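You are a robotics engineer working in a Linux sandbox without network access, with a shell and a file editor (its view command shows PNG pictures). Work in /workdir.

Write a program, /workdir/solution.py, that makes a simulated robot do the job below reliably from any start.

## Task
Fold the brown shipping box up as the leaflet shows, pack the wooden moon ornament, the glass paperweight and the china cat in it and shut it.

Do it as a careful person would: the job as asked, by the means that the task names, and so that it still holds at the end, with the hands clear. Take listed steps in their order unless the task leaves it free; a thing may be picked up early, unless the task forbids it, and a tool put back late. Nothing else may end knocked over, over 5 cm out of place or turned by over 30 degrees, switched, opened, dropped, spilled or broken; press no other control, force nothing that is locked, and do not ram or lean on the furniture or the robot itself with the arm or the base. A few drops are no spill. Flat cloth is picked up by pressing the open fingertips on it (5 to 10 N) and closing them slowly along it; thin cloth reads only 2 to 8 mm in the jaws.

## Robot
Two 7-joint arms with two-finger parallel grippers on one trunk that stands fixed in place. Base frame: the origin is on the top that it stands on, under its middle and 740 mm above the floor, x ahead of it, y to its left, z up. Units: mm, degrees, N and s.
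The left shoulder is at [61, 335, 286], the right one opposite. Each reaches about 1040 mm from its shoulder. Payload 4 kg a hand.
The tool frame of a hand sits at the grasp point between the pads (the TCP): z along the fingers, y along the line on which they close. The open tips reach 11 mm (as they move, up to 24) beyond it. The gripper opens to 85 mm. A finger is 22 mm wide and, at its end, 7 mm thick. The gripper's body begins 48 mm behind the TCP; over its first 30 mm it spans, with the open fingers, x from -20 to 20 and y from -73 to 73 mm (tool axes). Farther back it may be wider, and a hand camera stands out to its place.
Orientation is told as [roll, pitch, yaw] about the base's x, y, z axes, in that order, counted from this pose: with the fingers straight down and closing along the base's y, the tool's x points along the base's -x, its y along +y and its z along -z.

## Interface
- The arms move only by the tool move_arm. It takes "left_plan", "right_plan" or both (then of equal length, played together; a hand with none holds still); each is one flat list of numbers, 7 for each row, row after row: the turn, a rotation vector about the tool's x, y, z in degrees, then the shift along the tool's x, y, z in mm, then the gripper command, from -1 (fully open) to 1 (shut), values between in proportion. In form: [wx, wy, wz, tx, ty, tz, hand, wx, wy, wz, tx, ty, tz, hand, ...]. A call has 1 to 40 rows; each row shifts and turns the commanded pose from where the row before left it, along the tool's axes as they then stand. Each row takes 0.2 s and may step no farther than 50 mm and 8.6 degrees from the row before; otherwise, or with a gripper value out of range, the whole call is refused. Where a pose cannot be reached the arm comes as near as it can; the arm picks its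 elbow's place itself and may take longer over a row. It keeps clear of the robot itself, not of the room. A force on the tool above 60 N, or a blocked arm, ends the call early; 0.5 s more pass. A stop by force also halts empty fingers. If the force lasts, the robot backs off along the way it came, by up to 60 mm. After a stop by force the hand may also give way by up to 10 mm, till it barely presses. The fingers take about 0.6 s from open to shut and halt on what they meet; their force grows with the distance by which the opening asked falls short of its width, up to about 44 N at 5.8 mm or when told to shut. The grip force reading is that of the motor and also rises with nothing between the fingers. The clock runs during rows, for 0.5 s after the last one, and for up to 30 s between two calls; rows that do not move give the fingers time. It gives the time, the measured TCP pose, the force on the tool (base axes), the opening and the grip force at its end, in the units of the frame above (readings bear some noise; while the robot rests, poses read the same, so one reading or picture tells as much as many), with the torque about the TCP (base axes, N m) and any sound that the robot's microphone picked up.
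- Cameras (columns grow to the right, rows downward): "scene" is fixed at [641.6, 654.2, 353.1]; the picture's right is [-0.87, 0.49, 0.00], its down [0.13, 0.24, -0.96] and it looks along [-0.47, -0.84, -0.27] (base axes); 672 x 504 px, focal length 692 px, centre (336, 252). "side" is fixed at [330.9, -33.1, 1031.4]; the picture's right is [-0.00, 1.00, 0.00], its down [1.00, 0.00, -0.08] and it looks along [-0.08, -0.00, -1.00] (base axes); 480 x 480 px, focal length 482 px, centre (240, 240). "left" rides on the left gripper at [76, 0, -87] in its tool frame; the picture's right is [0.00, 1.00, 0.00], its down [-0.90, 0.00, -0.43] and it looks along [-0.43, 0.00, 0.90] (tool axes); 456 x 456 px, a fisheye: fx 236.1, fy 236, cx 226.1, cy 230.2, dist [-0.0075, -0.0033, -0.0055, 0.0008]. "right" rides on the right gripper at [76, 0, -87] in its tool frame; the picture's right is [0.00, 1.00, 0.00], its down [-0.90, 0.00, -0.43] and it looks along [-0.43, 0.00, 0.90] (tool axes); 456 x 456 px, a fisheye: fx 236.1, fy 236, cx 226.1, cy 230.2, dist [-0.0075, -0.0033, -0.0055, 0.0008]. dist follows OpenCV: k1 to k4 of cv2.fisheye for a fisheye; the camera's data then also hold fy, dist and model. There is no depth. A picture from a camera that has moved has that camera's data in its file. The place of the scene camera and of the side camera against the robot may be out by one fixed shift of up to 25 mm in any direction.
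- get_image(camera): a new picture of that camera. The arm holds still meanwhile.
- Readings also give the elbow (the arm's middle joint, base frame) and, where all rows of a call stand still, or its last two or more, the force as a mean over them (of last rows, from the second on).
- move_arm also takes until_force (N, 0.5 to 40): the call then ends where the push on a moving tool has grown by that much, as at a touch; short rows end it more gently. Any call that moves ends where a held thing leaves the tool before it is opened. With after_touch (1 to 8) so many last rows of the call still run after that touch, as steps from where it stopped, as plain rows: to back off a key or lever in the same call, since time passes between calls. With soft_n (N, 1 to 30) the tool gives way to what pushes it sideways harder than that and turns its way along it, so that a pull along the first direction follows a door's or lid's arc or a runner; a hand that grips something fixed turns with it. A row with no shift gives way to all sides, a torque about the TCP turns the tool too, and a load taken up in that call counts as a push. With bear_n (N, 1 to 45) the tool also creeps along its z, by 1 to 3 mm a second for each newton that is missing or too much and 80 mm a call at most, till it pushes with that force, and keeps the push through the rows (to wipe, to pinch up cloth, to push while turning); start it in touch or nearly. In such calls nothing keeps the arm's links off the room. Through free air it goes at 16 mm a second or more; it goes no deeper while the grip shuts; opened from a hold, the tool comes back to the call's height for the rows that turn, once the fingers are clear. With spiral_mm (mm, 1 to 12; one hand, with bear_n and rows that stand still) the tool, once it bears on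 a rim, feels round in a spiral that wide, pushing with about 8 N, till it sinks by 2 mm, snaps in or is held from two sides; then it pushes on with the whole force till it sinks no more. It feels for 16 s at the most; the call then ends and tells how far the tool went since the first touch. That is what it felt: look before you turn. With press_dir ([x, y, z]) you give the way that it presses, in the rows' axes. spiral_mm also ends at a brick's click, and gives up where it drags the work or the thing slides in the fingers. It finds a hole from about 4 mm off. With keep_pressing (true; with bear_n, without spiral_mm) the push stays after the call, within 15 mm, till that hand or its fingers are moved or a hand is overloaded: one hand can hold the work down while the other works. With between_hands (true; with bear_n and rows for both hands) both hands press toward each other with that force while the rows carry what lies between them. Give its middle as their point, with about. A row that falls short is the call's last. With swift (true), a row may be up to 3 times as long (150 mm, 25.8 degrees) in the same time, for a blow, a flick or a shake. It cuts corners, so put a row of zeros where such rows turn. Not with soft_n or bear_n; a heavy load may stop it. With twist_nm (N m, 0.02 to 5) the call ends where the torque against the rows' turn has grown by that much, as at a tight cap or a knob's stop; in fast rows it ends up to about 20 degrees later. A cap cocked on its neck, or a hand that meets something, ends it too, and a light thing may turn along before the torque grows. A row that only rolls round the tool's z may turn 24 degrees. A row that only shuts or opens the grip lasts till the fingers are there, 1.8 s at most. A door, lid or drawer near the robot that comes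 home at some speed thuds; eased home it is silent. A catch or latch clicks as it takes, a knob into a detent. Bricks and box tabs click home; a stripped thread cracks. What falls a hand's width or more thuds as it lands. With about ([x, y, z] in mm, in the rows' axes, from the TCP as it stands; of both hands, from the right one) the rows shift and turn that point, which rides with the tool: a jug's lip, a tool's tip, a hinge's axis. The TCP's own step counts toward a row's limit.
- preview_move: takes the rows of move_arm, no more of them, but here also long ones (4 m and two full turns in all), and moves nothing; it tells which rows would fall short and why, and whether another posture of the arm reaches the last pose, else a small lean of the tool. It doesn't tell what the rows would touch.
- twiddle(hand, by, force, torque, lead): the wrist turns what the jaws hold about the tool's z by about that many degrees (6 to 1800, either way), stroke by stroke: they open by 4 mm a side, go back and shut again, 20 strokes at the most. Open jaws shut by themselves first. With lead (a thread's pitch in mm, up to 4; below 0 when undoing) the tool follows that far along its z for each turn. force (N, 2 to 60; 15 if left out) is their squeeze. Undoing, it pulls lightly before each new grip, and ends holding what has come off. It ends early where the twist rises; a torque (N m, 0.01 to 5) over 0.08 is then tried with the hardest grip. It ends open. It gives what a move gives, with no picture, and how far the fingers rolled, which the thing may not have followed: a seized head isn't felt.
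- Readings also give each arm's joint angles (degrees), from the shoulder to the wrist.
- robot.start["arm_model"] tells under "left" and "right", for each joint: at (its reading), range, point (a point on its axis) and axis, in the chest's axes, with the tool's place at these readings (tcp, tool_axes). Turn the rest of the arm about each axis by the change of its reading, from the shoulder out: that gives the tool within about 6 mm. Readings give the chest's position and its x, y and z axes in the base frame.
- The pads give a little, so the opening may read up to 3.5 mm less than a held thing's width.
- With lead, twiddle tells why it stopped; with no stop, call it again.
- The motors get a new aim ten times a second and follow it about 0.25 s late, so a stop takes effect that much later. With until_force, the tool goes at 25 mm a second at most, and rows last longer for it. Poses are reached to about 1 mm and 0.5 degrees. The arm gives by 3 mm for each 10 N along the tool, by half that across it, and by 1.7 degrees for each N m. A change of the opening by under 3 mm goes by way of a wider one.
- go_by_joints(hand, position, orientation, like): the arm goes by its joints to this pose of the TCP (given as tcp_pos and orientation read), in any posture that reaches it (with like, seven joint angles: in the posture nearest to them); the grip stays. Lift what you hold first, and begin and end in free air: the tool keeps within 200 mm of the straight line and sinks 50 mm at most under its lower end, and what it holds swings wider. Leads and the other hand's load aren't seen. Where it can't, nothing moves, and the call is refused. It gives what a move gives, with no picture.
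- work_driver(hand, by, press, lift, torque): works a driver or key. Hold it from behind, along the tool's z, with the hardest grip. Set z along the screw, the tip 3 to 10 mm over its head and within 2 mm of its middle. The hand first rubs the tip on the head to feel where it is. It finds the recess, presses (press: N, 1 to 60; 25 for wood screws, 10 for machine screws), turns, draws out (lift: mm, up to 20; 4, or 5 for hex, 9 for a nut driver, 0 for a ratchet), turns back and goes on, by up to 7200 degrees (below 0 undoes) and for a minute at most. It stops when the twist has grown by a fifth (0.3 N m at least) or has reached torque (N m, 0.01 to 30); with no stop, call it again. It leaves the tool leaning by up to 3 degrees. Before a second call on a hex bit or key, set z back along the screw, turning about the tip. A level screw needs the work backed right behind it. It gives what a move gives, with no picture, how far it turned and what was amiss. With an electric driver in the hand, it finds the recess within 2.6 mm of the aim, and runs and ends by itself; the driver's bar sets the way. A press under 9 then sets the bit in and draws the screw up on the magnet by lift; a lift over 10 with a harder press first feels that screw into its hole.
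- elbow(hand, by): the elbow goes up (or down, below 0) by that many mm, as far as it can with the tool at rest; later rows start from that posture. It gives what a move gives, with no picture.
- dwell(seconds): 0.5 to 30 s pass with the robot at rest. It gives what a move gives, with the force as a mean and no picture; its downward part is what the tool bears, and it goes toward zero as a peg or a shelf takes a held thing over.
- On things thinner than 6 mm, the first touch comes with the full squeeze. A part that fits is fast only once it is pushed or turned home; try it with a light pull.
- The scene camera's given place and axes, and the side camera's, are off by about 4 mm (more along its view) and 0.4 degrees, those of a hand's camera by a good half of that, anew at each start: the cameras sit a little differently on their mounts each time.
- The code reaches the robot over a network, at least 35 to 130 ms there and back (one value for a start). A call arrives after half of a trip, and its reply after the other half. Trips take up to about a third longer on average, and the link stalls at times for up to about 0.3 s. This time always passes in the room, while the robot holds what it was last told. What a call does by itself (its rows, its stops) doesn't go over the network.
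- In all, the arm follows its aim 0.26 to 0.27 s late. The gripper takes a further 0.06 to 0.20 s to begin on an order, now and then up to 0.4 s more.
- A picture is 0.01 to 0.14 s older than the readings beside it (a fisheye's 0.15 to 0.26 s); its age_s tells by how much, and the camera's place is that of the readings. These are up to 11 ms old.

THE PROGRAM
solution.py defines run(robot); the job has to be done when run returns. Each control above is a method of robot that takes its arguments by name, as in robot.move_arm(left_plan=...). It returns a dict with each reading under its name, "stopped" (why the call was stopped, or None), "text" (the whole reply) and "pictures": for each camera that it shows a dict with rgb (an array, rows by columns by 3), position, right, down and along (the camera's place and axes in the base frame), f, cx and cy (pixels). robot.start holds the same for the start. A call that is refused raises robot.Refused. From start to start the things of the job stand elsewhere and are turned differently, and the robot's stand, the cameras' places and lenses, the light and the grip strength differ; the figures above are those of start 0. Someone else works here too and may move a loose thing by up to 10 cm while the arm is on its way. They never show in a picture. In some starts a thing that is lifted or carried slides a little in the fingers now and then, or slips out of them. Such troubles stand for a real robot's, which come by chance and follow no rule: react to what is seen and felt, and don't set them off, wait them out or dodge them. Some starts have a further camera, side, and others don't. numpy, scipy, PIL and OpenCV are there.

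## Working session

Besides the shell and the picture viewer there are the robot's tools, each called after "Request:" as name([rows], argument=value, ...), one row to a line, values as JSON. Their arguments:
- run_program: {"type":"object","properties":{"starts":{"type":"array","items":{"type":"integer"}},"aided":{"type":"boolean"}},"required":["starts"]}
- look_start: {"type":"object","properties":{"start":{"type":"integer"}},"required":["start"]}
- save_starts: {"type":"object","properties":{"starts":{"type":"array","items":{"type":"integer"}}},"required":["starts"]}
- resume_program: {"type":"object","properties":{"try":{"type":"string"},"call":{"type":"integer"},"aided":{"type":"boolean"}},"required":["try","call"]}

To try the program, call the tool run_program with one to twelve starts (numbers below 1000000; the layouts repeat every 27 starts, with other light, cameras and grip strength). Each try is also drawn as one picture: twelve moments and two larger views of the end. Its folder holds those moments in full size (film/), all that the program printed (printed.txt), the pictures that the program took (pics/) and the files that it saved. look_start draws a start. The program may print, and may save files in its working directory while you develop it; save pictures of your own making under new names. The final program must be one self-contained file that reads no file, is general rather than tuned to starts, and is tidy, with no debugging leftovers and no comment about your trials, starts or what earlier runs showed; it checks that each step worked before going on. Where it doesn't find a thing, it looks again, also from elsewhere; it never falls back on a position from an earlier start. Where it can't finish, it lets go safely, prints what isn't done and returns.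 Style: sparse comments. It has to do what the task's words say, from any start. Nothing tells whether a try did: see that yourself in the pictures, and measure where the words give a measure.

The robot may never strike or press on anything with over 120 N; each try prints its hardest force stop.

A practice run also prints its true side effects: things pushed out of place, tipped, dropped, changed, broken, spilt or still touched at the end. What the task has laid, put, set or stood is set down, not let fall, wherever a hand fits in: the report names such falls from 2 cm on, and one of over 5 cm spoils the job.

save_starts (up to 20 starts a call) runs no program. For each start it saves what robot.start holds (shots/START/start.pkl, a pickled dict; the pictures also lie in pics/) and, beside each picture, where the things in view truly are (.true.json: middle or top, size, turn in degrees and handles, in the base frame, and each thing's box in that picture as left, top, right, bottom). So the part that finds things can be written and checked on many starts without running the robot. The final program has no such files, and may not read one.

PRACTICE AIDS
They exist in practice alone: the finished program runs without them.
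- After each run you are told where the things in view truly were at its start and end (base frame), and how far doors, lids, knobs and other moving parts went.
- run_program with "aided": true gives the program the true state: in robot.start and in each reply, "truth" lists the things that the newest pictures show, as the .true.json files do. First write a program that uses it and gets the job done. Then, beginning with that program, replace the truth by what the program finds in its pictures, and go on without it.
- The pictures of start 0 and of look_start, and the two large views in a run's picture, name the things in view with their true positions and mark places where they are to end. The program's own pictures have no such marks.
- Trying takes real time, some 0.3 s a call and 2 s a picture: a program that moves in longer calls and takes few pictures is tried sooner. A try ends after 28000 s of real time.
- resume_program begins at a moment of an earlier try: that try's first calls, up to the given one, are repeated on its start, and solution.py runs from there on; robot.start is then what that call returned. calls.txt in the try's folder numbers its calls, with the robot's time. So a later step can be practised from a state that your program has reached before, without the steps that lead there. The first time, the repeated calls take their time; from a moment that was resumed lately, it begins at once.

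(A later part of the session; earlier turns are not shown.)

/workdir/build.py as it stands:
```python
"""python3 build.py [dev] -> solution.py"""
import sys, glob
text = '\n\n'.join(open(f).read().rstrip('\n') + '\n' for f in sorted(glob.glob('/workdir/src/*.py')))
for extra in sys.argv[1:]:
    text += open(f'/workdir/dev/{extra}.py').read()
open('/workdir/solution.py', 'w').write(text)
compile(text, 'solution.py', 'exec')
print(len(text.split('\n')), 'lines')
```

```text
truly, parts that move: brown shipping box right front ear turns from 90 (shut) to 0 (open) degrees: -0 at the start, -37.1 to 153.9 on the way, 89.6 at the end; brown shipping box right side turns from 90 (shut) to 0 (open) degrees: 0 at the start, 0 to 148.7 on the way, 89.4 at the end; brown shipping box right back ear turns from 90 (shut) to 0 (open) degrees: 0 at the start, -37 to 155.3 on the way, 89.6 at the end; brown shipping box front wall turns from 90 (shut) to 0 (open) degrees: -0 at the start, -0 to 90.9 on the way, 89.4 at the end; brown shipping box wall top turns from 90 (shut) to 0 (open) degrees: -0 at the start, -0 to 94 on the way, 86.7 at the end; brown shipping box right lid wing turns from 90 (shut) to 0 (open) degrees: 0 at the start, 0 to 103.3 on the way, 87.6 at the end; brown shipping box lid flap turns from 90 (shut) to 0 (open) degrees: 0 at the start, 0 to 171.3 on the way, 98.2 at the end; brown shipping box lid turns from 90 (shut) to 0 (open) degrees: 0 at the start, -0.7 to 92.5 on the way, 92.5 at the end
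While folding the right side up: stopped in row 2 (right hand): the force on the tool passed its limit at 60 N (the readings are from after the stop); the commanded pose is now the measured one.
While folding the right side up: stopped in row 5 (right hand): the force on the tool passed its limit at 60 N (the readings are from after the stop); the commanded pose is now the measured one.
The box is folded, packed and shut.

start 80: the program ran to its end; ended at 1153 s after 668 calls; force stops 0; side effects: none; picture: runs/076_start80/film.png
truly, at the start (base frame, mm): brown shipping box middle [218.0, -179.0, 2.0], turned 0.0 degrees; wooden moon ornament middle [84.0, 199.0, 14.0], turned -10.0 degrees; brown shipping box inside top [218.0, -177.0, 3.0], turned 0.0 degrees; glass paperweight middle [167.0, 220.0, 16.0], turned -113.0 degrees; china cat middle [250.0, 280.0, 14.0], turned 10.0 degrees; brown shipping box right side middle [339.0, -178.0, 2.0], turned to 0.0 degrees (shut 90.0, open 0.0); brown shipping box right back ear middle [338.0, -79.0, 2.0], turned to 0.0 degrees (shut 90.0, open 0.0); brown shipping box right front ear middle [340.0, -279.0, 2.0], turned to -0.0 degrees (shut 90.0, open 0.0); brown shipping box right lid wing middle [328.0, 18.0, 2.0], turned to 0.0 degrees (shut 90.0, open 0.0); brown shipping box back wall middle [217.0, -79.0, 2.0], turned to -0.0 degrees (shut 90.0, open 0.0); brown shipping box front wall middle [219.0, -278.0, 2.0], turned to -0.0 degrees (shut 90.0, open 0.0); brown shipping box wall top middle [219.0, -304.0, 2.0], turned to -0.0 degrees (shut 90.0, open 0.0); brown shipping box lid middle [216.0, 15.0, 2.0], turned to 0.0 degrees (shut 90.0, open 0.0); brown shipping box lid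 flap middle [215.0, 104.0, 2.0], turned to 0.0 degrees (shut 90.0, open 0.0); brown shipping box inner wall middle [219.0, -329.0, 2.0], turned to 0.0 degrees (shut 90.0, open 0.0); model tree middle [185.0, 520.0, 22.0], turned 90.0 degrees
truly, at the end (base frame, mm): brown shipping box middle [239.0, -17.0, 2.0], turned 167.0 degrees; wooden moon ornament middle [302.0, -17.0, 17.0], turned -13.0 degrees; brown shipping box inside top [239.0, -19.0, 3.0], turned 167.0 degrees; glass paperweight middle [188.0, 10.0, 19.0], turned -117.0 degrees; china cat middle [229.0, -50.0, 17.0], turned -15.0 degrees; brown shipping box wall top middle [256.0, 55.0, 47.0], turned to 87.5 degrees (shut 90.0, open 0.0); brown shipping box left back ear middle [295.0, -105.0, 24.0], turned to 89.6 degrees (shut 90.0, open 0.0); brown shipping box left lid wing middle [332.0, -41.0, 26.0], turned to 87.7 degrees (shut 90.0, open 0.0); brown shipping box left side middle [336.0, -39.0, 24.0], turned to 90.2 degrees (shut 90.0, open 0.0); brown shipping box back wall middle [222.0, -92.0, 24.0], turned to 90.1 degrees (shut 90.0, open 0.0); brown shipping box lid middle [238.0, -22.0, 44.0], turned to 92.2 degrees (shut 90.0, open 0.0); brown shipping box left front ear middle [324.0, 39.0, 24.0], turned to 89.6 degrees (shut 90.0, open 0.0); brown shipping box front wall middle [256.0, 58.0, 24.0], turned to 89.3 degrees (shut 90.0, open 0.0); brown shipping box inner wall middle [255.0, 51.0, 25.0], turned to 91.6 degrees (shut 90.0, open 0.0); brown shipping box lid flap middle [253.0, 45.0, 23.0], turned to 98.3 degrees (shut 90.0, open 0.0); brown shipping box right front ear middle [187.0, 70.0, 24.0], turned to 89.6 degrees (shut 90.0, open 0.0)
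truly, parts that move: brown shipping box right side turns from 90 (shut) to 0 (open) degrees: 0 at the start, 0 to 151.5 on the way, 89.4 at the end; brown shipping box right back ear turns from 90 (shut) to 0 (open) degrees: 0 at the start, -48 to 163.6 on the way, 89.6 at the end; brown shipping box right front ear turns from 90 (shut) to 0 (open) degrees: -0 at the start, -48 to 152.4 on the way, 89.6 at the end; brown shipping box right lid wing turns from 90 (shut) to 0 (open) degrees: 0 at the start, 0 to 96.5 on the way, 87.5 at the end; brown shipping box back wall turns from 90 (shut) to 0 (open) degrees: -0 at the start, -0.8 to 90.1 on the way, 90.1 at the end; brown shipping box front wall turns from 90 (shut) to 0 (open) degrees: -0 at the start, -0 to 90.8 on the way, 89.3 at the end; brown shipping box wall top turns from 90 (shut) to 0 (open) degrees: -0 at the start, -0.3 to 94.3 on the way, 87.5 at the end; brown shipping box lid turns from 90 (shut) to 0 (open) degrees: 0 at the start, -0.8 to 92.2 on the way, 92.2 at the end
While packing the wooden moon ornament: it was moved.
The box is folded, packed and shut.

start 64: the program ran to its end; ended at 1549 s after 935 calls; force stops 0; side effects: none; picture: runs/076_start64/film.png
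truly, at the start (base frame, mm): brown shipping box middle [60.0, -170.0, 2.0], turned -166.0 degrees; wooden moon ornament middle [203.0, -507.0, 14.0], turned 47.0 degrees; brown shipping box inside top [60.0, -171.0, 3.0], turned -166.0 degrees; glass paperweight middle [90.0, -595.0, 16.0], turned 66.0 degrees; china cat middle [-13.0, -582.0, 14.0], turned 134.0 degrees; leaflet middle [389.0, -129.0, 133.0], turned -77.0 degrees; leaflet middle [424.0, -910.0, 133.0], turned -90.0 degrees; tall tower middle [225.0, -845.0, 39.0], turned -90.0 degrees; wide tower middle [145.0, -770.0, 47.0], turned -90.0 degrees; short tower middle [145.0, -845.0, 28.0], turned -90.0 degrees; brown shipping box lid flap middle [127.0, -444.0, 2.0], turned to 0.0 degrees (shut 90.0, open 0.0); brown shipping box left lid wing middle [215.0, -334.0, 2.0], turned to 0.0 degrees (shut 90.0, open 0.0); model tree middle [65.0, -770.0, 22.0], turned -90.0 degrees
truly, at the end (base frame, mm): brown shipping box middle [287.0, 186.0, 2.0], turned -175.0 degrees; wooden moon ornament middle [346.0, 211.0, 17.0], turned -85.0 degrees; brown shipping box inside top [287.0, 184.0, 3.0], turned -175.0 degrees; glass paperweight middle [237.0, 197.0, 19.0], turned 52.0 degrees; china cat middle [294.0, 161.0, 17.0], turned 80.0 degrees; leaflet middle [389.0, -129.0, 133.0], turned -77.0 degrees; brown shipping box lid middle [287.0, 181.0, 44.0], turned to 92.2 degrees (shut 90.0, open 0.0); brown shipping box wall top middle [280.0, 259.0, 47.0], turned to 83.3 degrees (shut 90.0, open 0.0); brown shipping box left lid wing middle [382.0, 192.0, 26.0], turned to 87.6 degrees (shut 90.0, open 0.0); brown shipping box left side middle [386.0, 195.0, 24.0], turned to 89.4 degrees (shut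 90.0, open 0.0); brown shipping box left back ear middle [367.0, 119.0, 24.0], turned to 89.6 degrees (shut 90.0, open 0.0); brown shipping box back wall middle [293.0, 110.0, 24.0], turned to 90.1 degrees (shut 90.0, open 0.0); brown shipping box inner wall middle [281.0, 256.0, 25.0], turned to 95.8 degrees (shut 90.0, open 0.0); brown shipping box left front ear middle [351.0, 265.0, 24.0], turned to 89.6 degrees (shut 90.0, open 0.0); brown shipping box lid flap middle [281.0, 250.0, 23.0], turned to 95.8 degrees (shut 90.0, open 0.0); brown shipping box front wall middle [280.0, 263.0, 24.0], turned to 89.4 degrees (shut 90.0, open 0.0)
truly, parts that move: brown shipping box lid flap turns from 90 (shut) to 0 (open) degrees: 0 at the start, 0 to 172 on the way, 95.8 at the end; brown shipping box left lid wing turns from 90 (shut) to 0 (open) degrees: 0 at the start, 0 to 106.8 on the way, 87.6 at the end; brown shipping box left back ear turns from 90 (shut) to 0 (open) degrees: 0 at the start, -34.5 to 147.9 on the way, 89.6 at the end; brown shipping box left side turns from 90 (shut) to 0 (open) degrees: 0 at the start, 0 to 148.1 on the way, 89.4 at the end; brown shipping box left front ear turns from 90 (shut) to 0 (open) degrees: -0 at the start, -34.6 to 165.5 on the way, 89.6 at the end; brown shipping box back wall turns from 90 (shut) to 0 (open) degrees: -0 at the start, -0.3 to 90.6 on the way, 90.1 at the end; brown shipping box front wall turns from 90 (shut) to 0 (open) degrees: -0 at the start, -0 to 91.1 on the way, 89.4 at the end; brown shipping box wall top turns from 90 (shut) to 0 (open) degrees: -0 at the start, -0.1 to 97.9 on the way, 83.3 at the end
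While raising the front: stopped in row 3 (left hand): the arm was blocked (upper arm on something outside); the commanded pose is now the measured one.
Looking again, as stopped in row 3 (left hand): the arm was blocked (upper arm on something outside); the commanded pose is now the measured one.
While raising the front: stopped in row 3 (left hand): the arm was blocked (upper arm on something outside); the commanded pose is now the measured one.
The box is folded, packed and shut.

start 81: the program ran to its end; ended at 1000 s after 606 calls; force stops 0; side effects: none; picture: runs/076_start81/film.png
truly, at the start (base frame, mm): brown shipping box middle [255.0, -298.0, 2.0], turned 2.0 degrees; wooden moon ornament middle [191.0, 262.0, 14.0], turned -39.0 degrees; brown shipping box inside top [255.0, -297.0, 3.0], turned 2.0 degrees; glass paperweight middle [228.0, 86.0, 16.0], turned -36.0 degrees; china cat middle [321.0, 112.0, 14.0], turned 91.0 degrees; brown shipping box right side middle [377.0, -295.0, 2.0], turned to 0.0 degrees (shut 90.0, open 0.0); brown shipping box right back ear middle [374.0, -196.0, 2.0], turned to 0.0 degrees (shut 90.0, open 0.0); brown shipping box right front ear middle [380.0, -397.0, 2.0], turned to -0.0 degrees (shut 90.0, open 0.0); brown shipping box lid flap middle [247.0, -16.0, 2.0], turned to 0.0 degrees (shut 90.0, open 0.0); brown shipping box right lid wing middle [361.0, -99.0, 2.0], turned to 0.0 degrees (shut 90.0, open 0.0); model tree middle [235.0, 370.0, 22.0], turned 90.0 degrees; brown shipping box back wall middle [252.0, -199.0, 2.0], turned to -0.0 degrees (shut 90.0, open 0.0); brown shipping box front wall middle [258.0, -398.0, 2.0], turned to -0.0 degrees (shut 90.0, open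 0.0); brown shipping box wall top middle [259.0, -424.0, 2.0], turned to -0.0 degrees (shut 90.0, open 0.0); small dome middle [315.0, 445.0, 26.0], turned 90.0 degrees; brown shipping box inner wall middle [260.0, -449.0, 2.0], turned to 0.0 degrees (shut 90.0, open 0.0)
truly, at the end (base frame, mm): brown shipping box middle [300.0, -252.0, 2.0], turned -5.0 degrees; wooden moon ornament middle [248.0, -264.0, 17.0], turned -5.0 degrees; brown shipping box inside top [300.0, -251.0, 3.0], turned -5.0 degrees; glass paperweight middle [354.0, -272.0, 19.0], turned -59.0 degrees; china cat middle [301.0, -219.0, 17.0], turned -15.0 degrees; brown shipping box lid middle [300.0, -247.0, 43.0], turned to 92.8 degrees (shut 90.0, open 0.0); brown shipping box back wall middle [306.0, -176.0, 24.0], turned to 89.9 degrees (shut 90.0, open 0.0); brown shipping box right back ear middle [379.0, -185.0, 24.0], turned to 89.6 degrees (shut 90.0, open 0.0); brown shipping box left back ear middle [232.0, -173.0, 24.0], turned to 89.6 degrees (shut 90.0, open 0.0); brown shipping box right lid wing middle [395.0, -257.0, 26.0], turned to 87.7 degrees (shut 90.0, open 0.0); brown shipping box wall top middle [294.0, -326.0, 46.0], turned to 94.6 degrees (shut 90.0, open 0.0); brown shipping box right side middle [398.0, -260.0, 24.0], turned to 90.2 degrees (shut 90.0, open 0.0); brown shipping box left lid wing middle [205.0, -242.0, 26.0], turned to 87.6 degrees (shut 90.0, open 0.0); brown shipping box left side middle [201.0, -245.0, 24.0], turned to 89.7 degrees (shut 90.0, open 0.0); brown shipping box lid flap middle [295.0, -315.0, 22.0], turned to 97.7 degrees (shut 90.0, open 0.0); brown shipping box inner wall middle [294.0, -322.0, 24.0], turned to 84.5 degrees (shut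 90.0, open 0.0)
truly, parts that move: brown shipping box right side turns from 90 (shut) to 0 (open) degrees: 0 at the start, 0 to 154.3 on the way, 90.2 at the end; brown shipping box right back ear turns from 90 (shut) to 0 (open) degrees: 0 at the start, -57.9 to 149.2 on the way, 89.6 at the end; brown shipping box right front ear turns from 90 (shut) to 0 (open) degrees: -0 at the start, -57.9 to 161.1 on the way, 89.6 at the end; brown shipping box lid flap turns from 90 (shut) to 0 (open) degrees: 0 at the start, 0 to 169.8 on the way, 97.7 at the end; brown shipping box right lid wing turns from 90 (shut) to 0 (open) degrees: 0 at the start, 0 to 104.6 on the way, 87.7 at the end; brown shipping box back wall turns from 90 (shut) to 0 (open) degrees: -0 at the start, -0.3 to 90.2 on the way, 89.9 at the end; brown shipping box front wall turns from 90 (shut) to 0 (open) degrees: -0 at the start, -0 to 90.9 on the way, 89.4 at the end; brown shipping box wall top turns from 90 (shut) to 0 (open) degrees: -0 at the start, -0 to 97.5 on the way, 94.6 at the end
The box is folded, packed and shut.

start 82: the program ran to its end; ended at 1212 s after 703 calls; force stops 1, the hardest at 60 N; side effects: none; picture: runs/076_start82/film.png
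truly, at the start (base frame, mm): brown shipping box middle [178.0, -163.0, 2.0], turned 7.0 degrees; wooden moon ornament middle [281.0, 380.0, 14.0], turned 143.0 degrees; brown shipping box inside top [178.0, -161.0, 3.0], turned 7.0 degrees; glass paperweight middle [90.0, 207.0, 16.0], turned 151.0 degrees; china cat middle [184.0, 238.0, 14.0], turned -65.0 degrees; brown shipping box right back ear middle [286.0, -50.0, 2.0], turned to 0.0 degrees (shut 90.0, open 0.0); brown shipping box right side middle [299.0, -148.0, 2.0], turned to 0.0 degrees (shut 90.0, open 0.0); brown shipping box right lid wing middle [265.0, 45.0, 2.0], turned to 0.0 degrees (shut 90.0, open 0.0); small dome middle [265.0, 595.0, 26.0], turned 90.0 degrees; brown shipping box back wall middle [166.0, -65.0, 2.0], turned to -0.0 degrees (shut 90.0, open 0.0); brown shipping box right front ear middle [312.0, -249.0, 2.0], turned to -0.0 degrees (shut 90.0, open 0.0); brown shipping box lid middle [154.0, 29.0, 2.0], turned to 0.0 degrees (shut 90.0, open 0.0); small dome middle [265.0, 670.0, 26.0], turned 90.0 degrees; brown shipping box lid flap middle [143.0, 117.0, 2.0], turned to 0.0 degrees (shut 90.0, open 0.0); model tree middle [185.0, 520.0, 22.0], turned 90.0 degrees; brown shipping box front wall middle [191.0, -262.0, 2.0], turned to -0.0 degrees (shut 90.0, open 0.0)
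truly, at the end (base frame, mm): brown shipping box middle [275.0, -5.0, 2.0], turned -174.0 degrees; wooden moon ornament middle [328.0, 17.0, 17.0], turned -84.0 degrees; brown shipping box inside top [275.0, -6.0, 3.0], turned -174.0 degrees; glass paperweight middle [220.0, 7.0, 19.0], turned -179.0 degrees; china cat middle [277.0, -37.0, 17.0], turned 0.0 degrees; brown shipping box wall top middle [266.0, 68.0, 46.0], turned to 92.2 degrees (shut 90.0, open 0.0); brown shipping box left front ear middle [337.0, 76.0, 24.0], turned to 89.6 degrees (shut 90.0, open 0.0); brown shipping box back wall middle [283.0, -81.0, 24.0], turned to 90.4 degrees (shut 90.0, open 0.0); brown shipping box left back ear middle [356.0, -69.0, 24.0], turned to 89.8 degrees (shut 90.0, open 0.0); brown shipping box front wall middle [266.0, 72.0, 24.0], turned to 89.4 degrees (shut 90.0, open 0.0); brown shipping box inner wall middle [267.0, 65.0, 24.0], turned to 86.9 degrees (shut 90.0, open 0.0); brown shipping box lid middle [275.0, -9.0, 43.0], turned to 92.3 degrees (shut 90.0, open 0.0); brown shipping box lid flap middle [268.0, 58.0, 22.0], turned to 99.8 degrees (shut 90.0, open 0.0); brown shipping box right back ear middle [210.0, -86.0, 24.0], turned to 89.8 degrees (shut 90.0, open 0.0); brown shipping box left lid wing middle [370.0, 3.0, 26.0], turned to 87.6 degrees (shut 90.0, open 0.0); brown shipping box left side middle [373.0, 6.0, 24.0], turned to 89.4 degrees (shut 90.0, open 0.0)
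truly, parts that move: brown shipping box right back ear turns from 90 (shut) to 0 (open) degrees: 0 at the start, -60.4 to 154.9 on the way, 89.8 at the end; brown shipping box right side turns from 90 (shut) to 0 (open) degrees: 0 at the start, 0 to 155.1 on the way, 90.1 at the end; brown shipping box right lid wing turns from 90 (shut) to 0 (open) degrees: 0 at the start, 0 to 106.4 on the way, 87.7 at the end; brown shipping box back wall turns from 90 (shut) to 0 (open) degrees: -0 at the start, -0.2 to 90.6 on the way, 90.4 at the end; brown shipping box right front ear turns from 90 (shut) to 0 (open) degrees: -0 at the start, -60.4 to 151.4 on the way, 89.6 at the end; brown shipping box lid turns from 90 (shut) to 0 (open) degrees: 0 at the start, -1.9 to 92.3 on the way, 92.3 at the end; brown shipping box lid flap turns from 90 (shut) to 0 (open) degrees: 0 at the start, 0 to 172 on the way, 99.8 at the end; brown shipping box front wall turns from 90 (shut) to 0 (open) degrees: -0 at the start, -0.1 to 90.7 on the way, 89.4 at the end
While locking the front: stopped in row 3 (left hand): the force on the tool passed its limit at 60 N (the readings are from after the stop); the commanded pose is now the measured one.
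The box is folded, packed and shut.

start 83: the program ran to its end; ended at 1464 s after 913 calls; force stops 0; side effects: none; picture: runs/076_start83/film.png
truly, at the start (base frame, mm): brown shipping box middle [85.0, 160.0, 2.0], turned -9.0 degrees; wooden moon ornament middle [144.0, 540.0, 14.0], turned 73.0 degrees; brown shipping box inside top [85.0, 161.0, 3.0], turned -9.0 degrees; glass paperweight middle [3.0, 535.0, 16.0], turned -38.0 degrees; china cat middle [76.0, 652.0, 14.0], turned -77.0 degrees; brown shipping box right front ear middle [189.0, 40.0, 2.0], turned to -0.0 degrees (shut 90.0, open 0.0); brown shipping box right side middle [205.0, 141.0, 2.0], turned to 0.0 degrees (shut 90.0, open 0.0); brown shipping box right lid wing middle [226.0, 336.0, 2.0], turned to 0.0 degrees (shut 90.0, open 0.0); brown shipping box right back ear middle [221.0, 238.0, 2.0], turned to 0.0 degrees (shut 90.0, open 0.0); brown shipping box front wall middle [70.0, 62.0, 2.0], turned to -0.0 degrees (shut 90.0, open 0.0); brown shipping box wall top middle [66.0, 36.0, 2.0], turned to -0.0 degrees (shut 90.0, open 0.0); brown shipping box lid flap middle [130.0, 439.0, 2.0], turned to 0.0 degrees (shut 90.0, open 0.0); brown shipping box inner wall middle [62.0, 11.0, 2.0], turned to 0.0 degrees (shut 90.0, open 0.0)
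truly, at the end (base frame, mm): brown shipping box middle [145.0, 133.0, 2.0], turned 1.0 degrees; wooden moon ornament middle [91.0, 118.0, 17.0], turned -180.0 degrees; brown shipping box inside top [145.0, 135.0, 3.0], turned 1.0 degrees; china cat middle [150.0, 165.0, 17.0], turned -21.0 degrees; brown shipping box right lid wing middle [240.0, 138.0, 26.0], turned to 87.6 degrees (shut 90.0, open 0.0); brown shipping box right side middle [244.0, 135.0, 24.0], turned to 89.6 degrees (shut 90.0, open 0.0); brown shipping box right back ear middle [217.0, 208.0, 24.0], turned to 90.0 degrees (shut 90.0, open 0.0); brown shipping box lid middle [145.0, 138.0, 43.0], turned to 92.3 degrees (shut 90.0, open 0.0); brown shipping box right front ear middle [217.0, 61.0, 24.0], turned to 89.6 degrees (shut 90.0, open 0.0); brown shipping box wall top middle [147.0, 60.0, 47.0], turned to 88.1 degrees (shut 90.0, open 0.0); brown shipping box back wall middle [144.0, 209.0, 24.0], turned to 90.5 degrees (shut 90.0, open 0.0); brown shipping box inner wall middle [147.0, 63.0, 25.0], turned to 91.0 degrees (shut 90.0, open 0.0); brown shipping box lid flap middle [146.0, 70.0, 22.0], turned to 98.8 degrees (shut 90.0, open 0.0); brown shipping box front wall middle [147.0, 56.0, 24.0], turned to 89.3 degrees (shut 90.0, open 0.0); brown shipping box left back ear middle [70.0, 205.0, 24.0], turned to 90.0 degrees (shut 90.0, open 0.0); brown shipping box left front ear middle [76.0, 58.0, 24.0], turned to 89.6 degrees (shut 90.0, open 0.0)
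truly, parts that move: brown shipping box right front ear turns from 90 (shut) to 0 (open) degrees: -0 at the start, -43.7 to 153.3 on the way, 89.6 at the end; brown shipping box right side turns from 90 (shut) to 0 (open) degrees: 0 at the start, 0 to 150.4 on the way, 89.6 at the end; brown shipping box right lid wing turns from 90 (shut) to 0 (open) degrees: 0 at the start, 0 to 104.1 on the way, 87.6 at the end; brown shipping box right back ear turns from 90 (shut) to 0 (open) degrees: 0 at the start, -43.7 to 157.8 on the way, 90 at the end; brown shipping box front wall turns from 90 (shut) to 0 (open) degrees: -0 at the start, -0.6 to 90.7 on the way, 89.3 at the end; brown shipping box wall top turns from 90 (shut) to 0 (open) degrees: -0 at the start, -0.2 to 93.3 on the way, 88.1 at the end; brown shipping box lid flap turns from 90 (shut) to 0 (open) degrees: 0 at the start, 0 to 172 on the way, 98.8 at the end; brown shipping box inner wall turns from 90 (shut) to 0 (open) degrees: 0 at the start, -0.1 to 110.4 on the way, 91 at the end
While tucking the wings in: a pose was out of reach.
While tucking the wings in: a pose was out of reach.
While tucking the wings in: a pose was out of reach.
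The box is folded, packed and shut.

start 84: the program ran to its end; ended at 1298 s after 745 calls; force stops 0; side effects: none; picture: runs/076_start84/film.png
truly, at the start (base frame, mm): brown shipping box middle [109.0, 180.0, 2.0], turned -179.0 degrees; wooden moon ornament middle [28.0, -228.0, 14.0], turned -98.0 degrees; brown shipping box inside top [109.0, 178.0, 3.0], turned -179.0 degrees; glass paperweight middle [127.0, -206.0, 16.0], turned -61.0 degrees; china cat middle [162.0, -316.0, 14.0], turned 48.0 degrees; leaflet middle [432.0, 49.0, 133.0], turned -78.0 degrees; leaflet middle [474.0, -660.0, 133.0], turned -90.0 degrees; tall tower middle [275.0, -595.0, 39.0], turned -90.0 degrees; wide tower middle [195.0, -520.0, 47.0], turned -90.0 degrees
truly, at the end (base frame, mm): brown shipping box middle [245.0, 441.0, 2.0], turned 102.0 degrees; wooden moon ornament middle [270.0, 394.0, 17.0], turned -79.0 degrees; brown shipping box inside top [243.0, 440.0, 3.0], turned 102.0 degrees; glass paperweight middle [248.0, 499.0, 19.0], turned 12.0 degrees; china cat middle [212.0, 432.0, 17.0], turned 100.0 degrees; leaflet middle [432.0, 49.0, 133.0], turned -78.0 degrees; brown shipping box left side middle [265.0, 344.0, 24.0], turned to 89.6 degrees (shut 90.0, open 0.0); brown shipping box left lid wing middle [261.0, 347.0, 26.0], turned to 87.6 degrees (shut 90.0, open 0.0); brown shipping box left front ear middle [331.0, 386.0, 24.0], turned to 89.6 degrees (shut 90.0, open 0.0); brown shipping box left back ear middle [188.0, 354.0, 24.0], turned to 90.0 degrees (shut 90.0, open 0.0); brown shipping box wall top middle [317.0, 456.0, 46.0], turned to 91.4 degrees (shut 90.0, open 0.0); brown shipping box lid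 middle [240.0, 440.0, 43.0], turned to 92.2 degrees (shut 90.0, open 0.0); brown shipping box inner wall middle [313.0, 455.0, 24.0], turned to 87.7 degrees (shut 90.0, open 0.0); brown shipping box front wall middle [320.0, 456.0, 24.0], turned to 89.4 degrees (shut 90.0, open 0.0); brown shipping box lid flap middle [307.0, 454.0, 22.0], turned to 97.7 degrees (shut 90.0, open 0.0); brown shipping box back wall middle [170.0, 425.0, 24.0], turned to 90.5 degrees (shut 90.0, open 0.0)
truly, parts that move: brown shipping box left back ear turns from 90 (shut) to 0 (open) degrees: 0 at the start, -47.1 to 148.9 on the way, 90 at the end; brown shipping box left side turns from 90 (shut) to 0 (open) degrees: 0 at the start, 0 to 151.3 on the way, 89.6 at the end; brown shipping box left lid wing turns from 90 (shut) to 0 (open) degrees: 0 at the start, 0 to 97.5 on the way, 87.6 at the end; brown shipping box left front ear turns from 90 (shut) to 0 (open) degrees: -0 at the start, -47.2 to 155.8 on the way, 89.6 at the end; brown shipping box front wall turns from 90 (shut) to 0 (open) degrees: -0 at the start, -0.1 to 90.8 on the way, 89.4 at the end; brown shipping box lid flap turns from 90 (shut) to 0 (open) degrees: 0 at the start, 0 to 170.3 on the way, 97.7 at the end; brown shipping box back wall turns from 90 (shut) to 0 (open) degrees: -0 at the start, -0.4 to 90.5 on the way, 90.5 at the end; brown shipping box lid turns from 90 (shut) to 0 (open) degrees: 0 at the start, -0.9 to 92.2 on the way, 92.2 at the end
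While packing the glass paperweight: it was moved.
The box is folded, packed and shut.
```

```bash
cd /workdir; ls; wc -l src/*.py; ls runs | tail -30; cat lg.sh last.sh res.sh
```

```text
build.py
dev
last.sh
layouts.png
lg.sh
m1.png
m2.png
mont.py
pics
res.sh
runs
shots
solution.py
src
start0
xl.sh
xp.sh
   145 src/a_base.py
   174 src/b_model.py
   216 src/c_sight.py
   161 src/d_room.py
   131 src/e_robot.py
   332 src/f_plan.py
   788 src/g_steps.py
   375 src/h_job.py
  2322 total
071_start54
072_start54
073_start58
073_start59
073_start60
073_start62
073_start73
073_start77
074_start58
075_start58
075_start61
075_start63
075_start64
075_start65
075_start66
075_start67
075_start73
075_start77
076_start64
076_start68
076_start69
076_start72
076_start76
076_start78
076_start79
076_start80
076_start81
076_start82
076_start83
076_start84
# usage: lg.sh RUN FROM TO [drop pattern] [width]
cd /workdir; awk -v a=$2 -v b=$3 '{n=substr($1,2)+0; if (n>=a && n<=b) print}' runs/$1*/log.txt | grep -v "every row" | grep -v -E "${4:-locate|choose}" | sed -E 's/plan=\{score=[^ ]* //; s/ (RS|LS|RFE|LFE|RBE|LBE)=(8[4-9]|9[0-3])//g; s/(folding|creasing) the //' | sed -E "s/(left|right) hand (would fall short|out of reach, approached as far as the arm can): row [0-9, ]+/\1/; s/ \(1 is at the shoulder\)//; s/another posture of the arm reaches the last pose/other/" | cut -c1-${5:-190}
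# usage: last.sh [n] [pattern to drop]
cd /workdir; date; for d in $(ls -d runs/* | tail -${1:-1}); do echo $d; grep -v -E "${2:-locate|choose}" $d/log.txt | sed -E 's/ \[[^]]*\] TRUE/ TRUE/; s/plan=\{score=[^ ]* //; s/ (RS|LS|RFE|LFE|RBE|LBE)=(8[3-9]|9[0-3])//g; s/(folding|creasing) the //' | cut -c1-170 | tail -${3:-70}; done
# usage: res.sh RUN CALL NGROUPS [experiment file]
cd /workdir; python3 build.py patch resume $4 >/dev/null; echo "RESUME = ('$1', $2, $3)" >> solution.py
```

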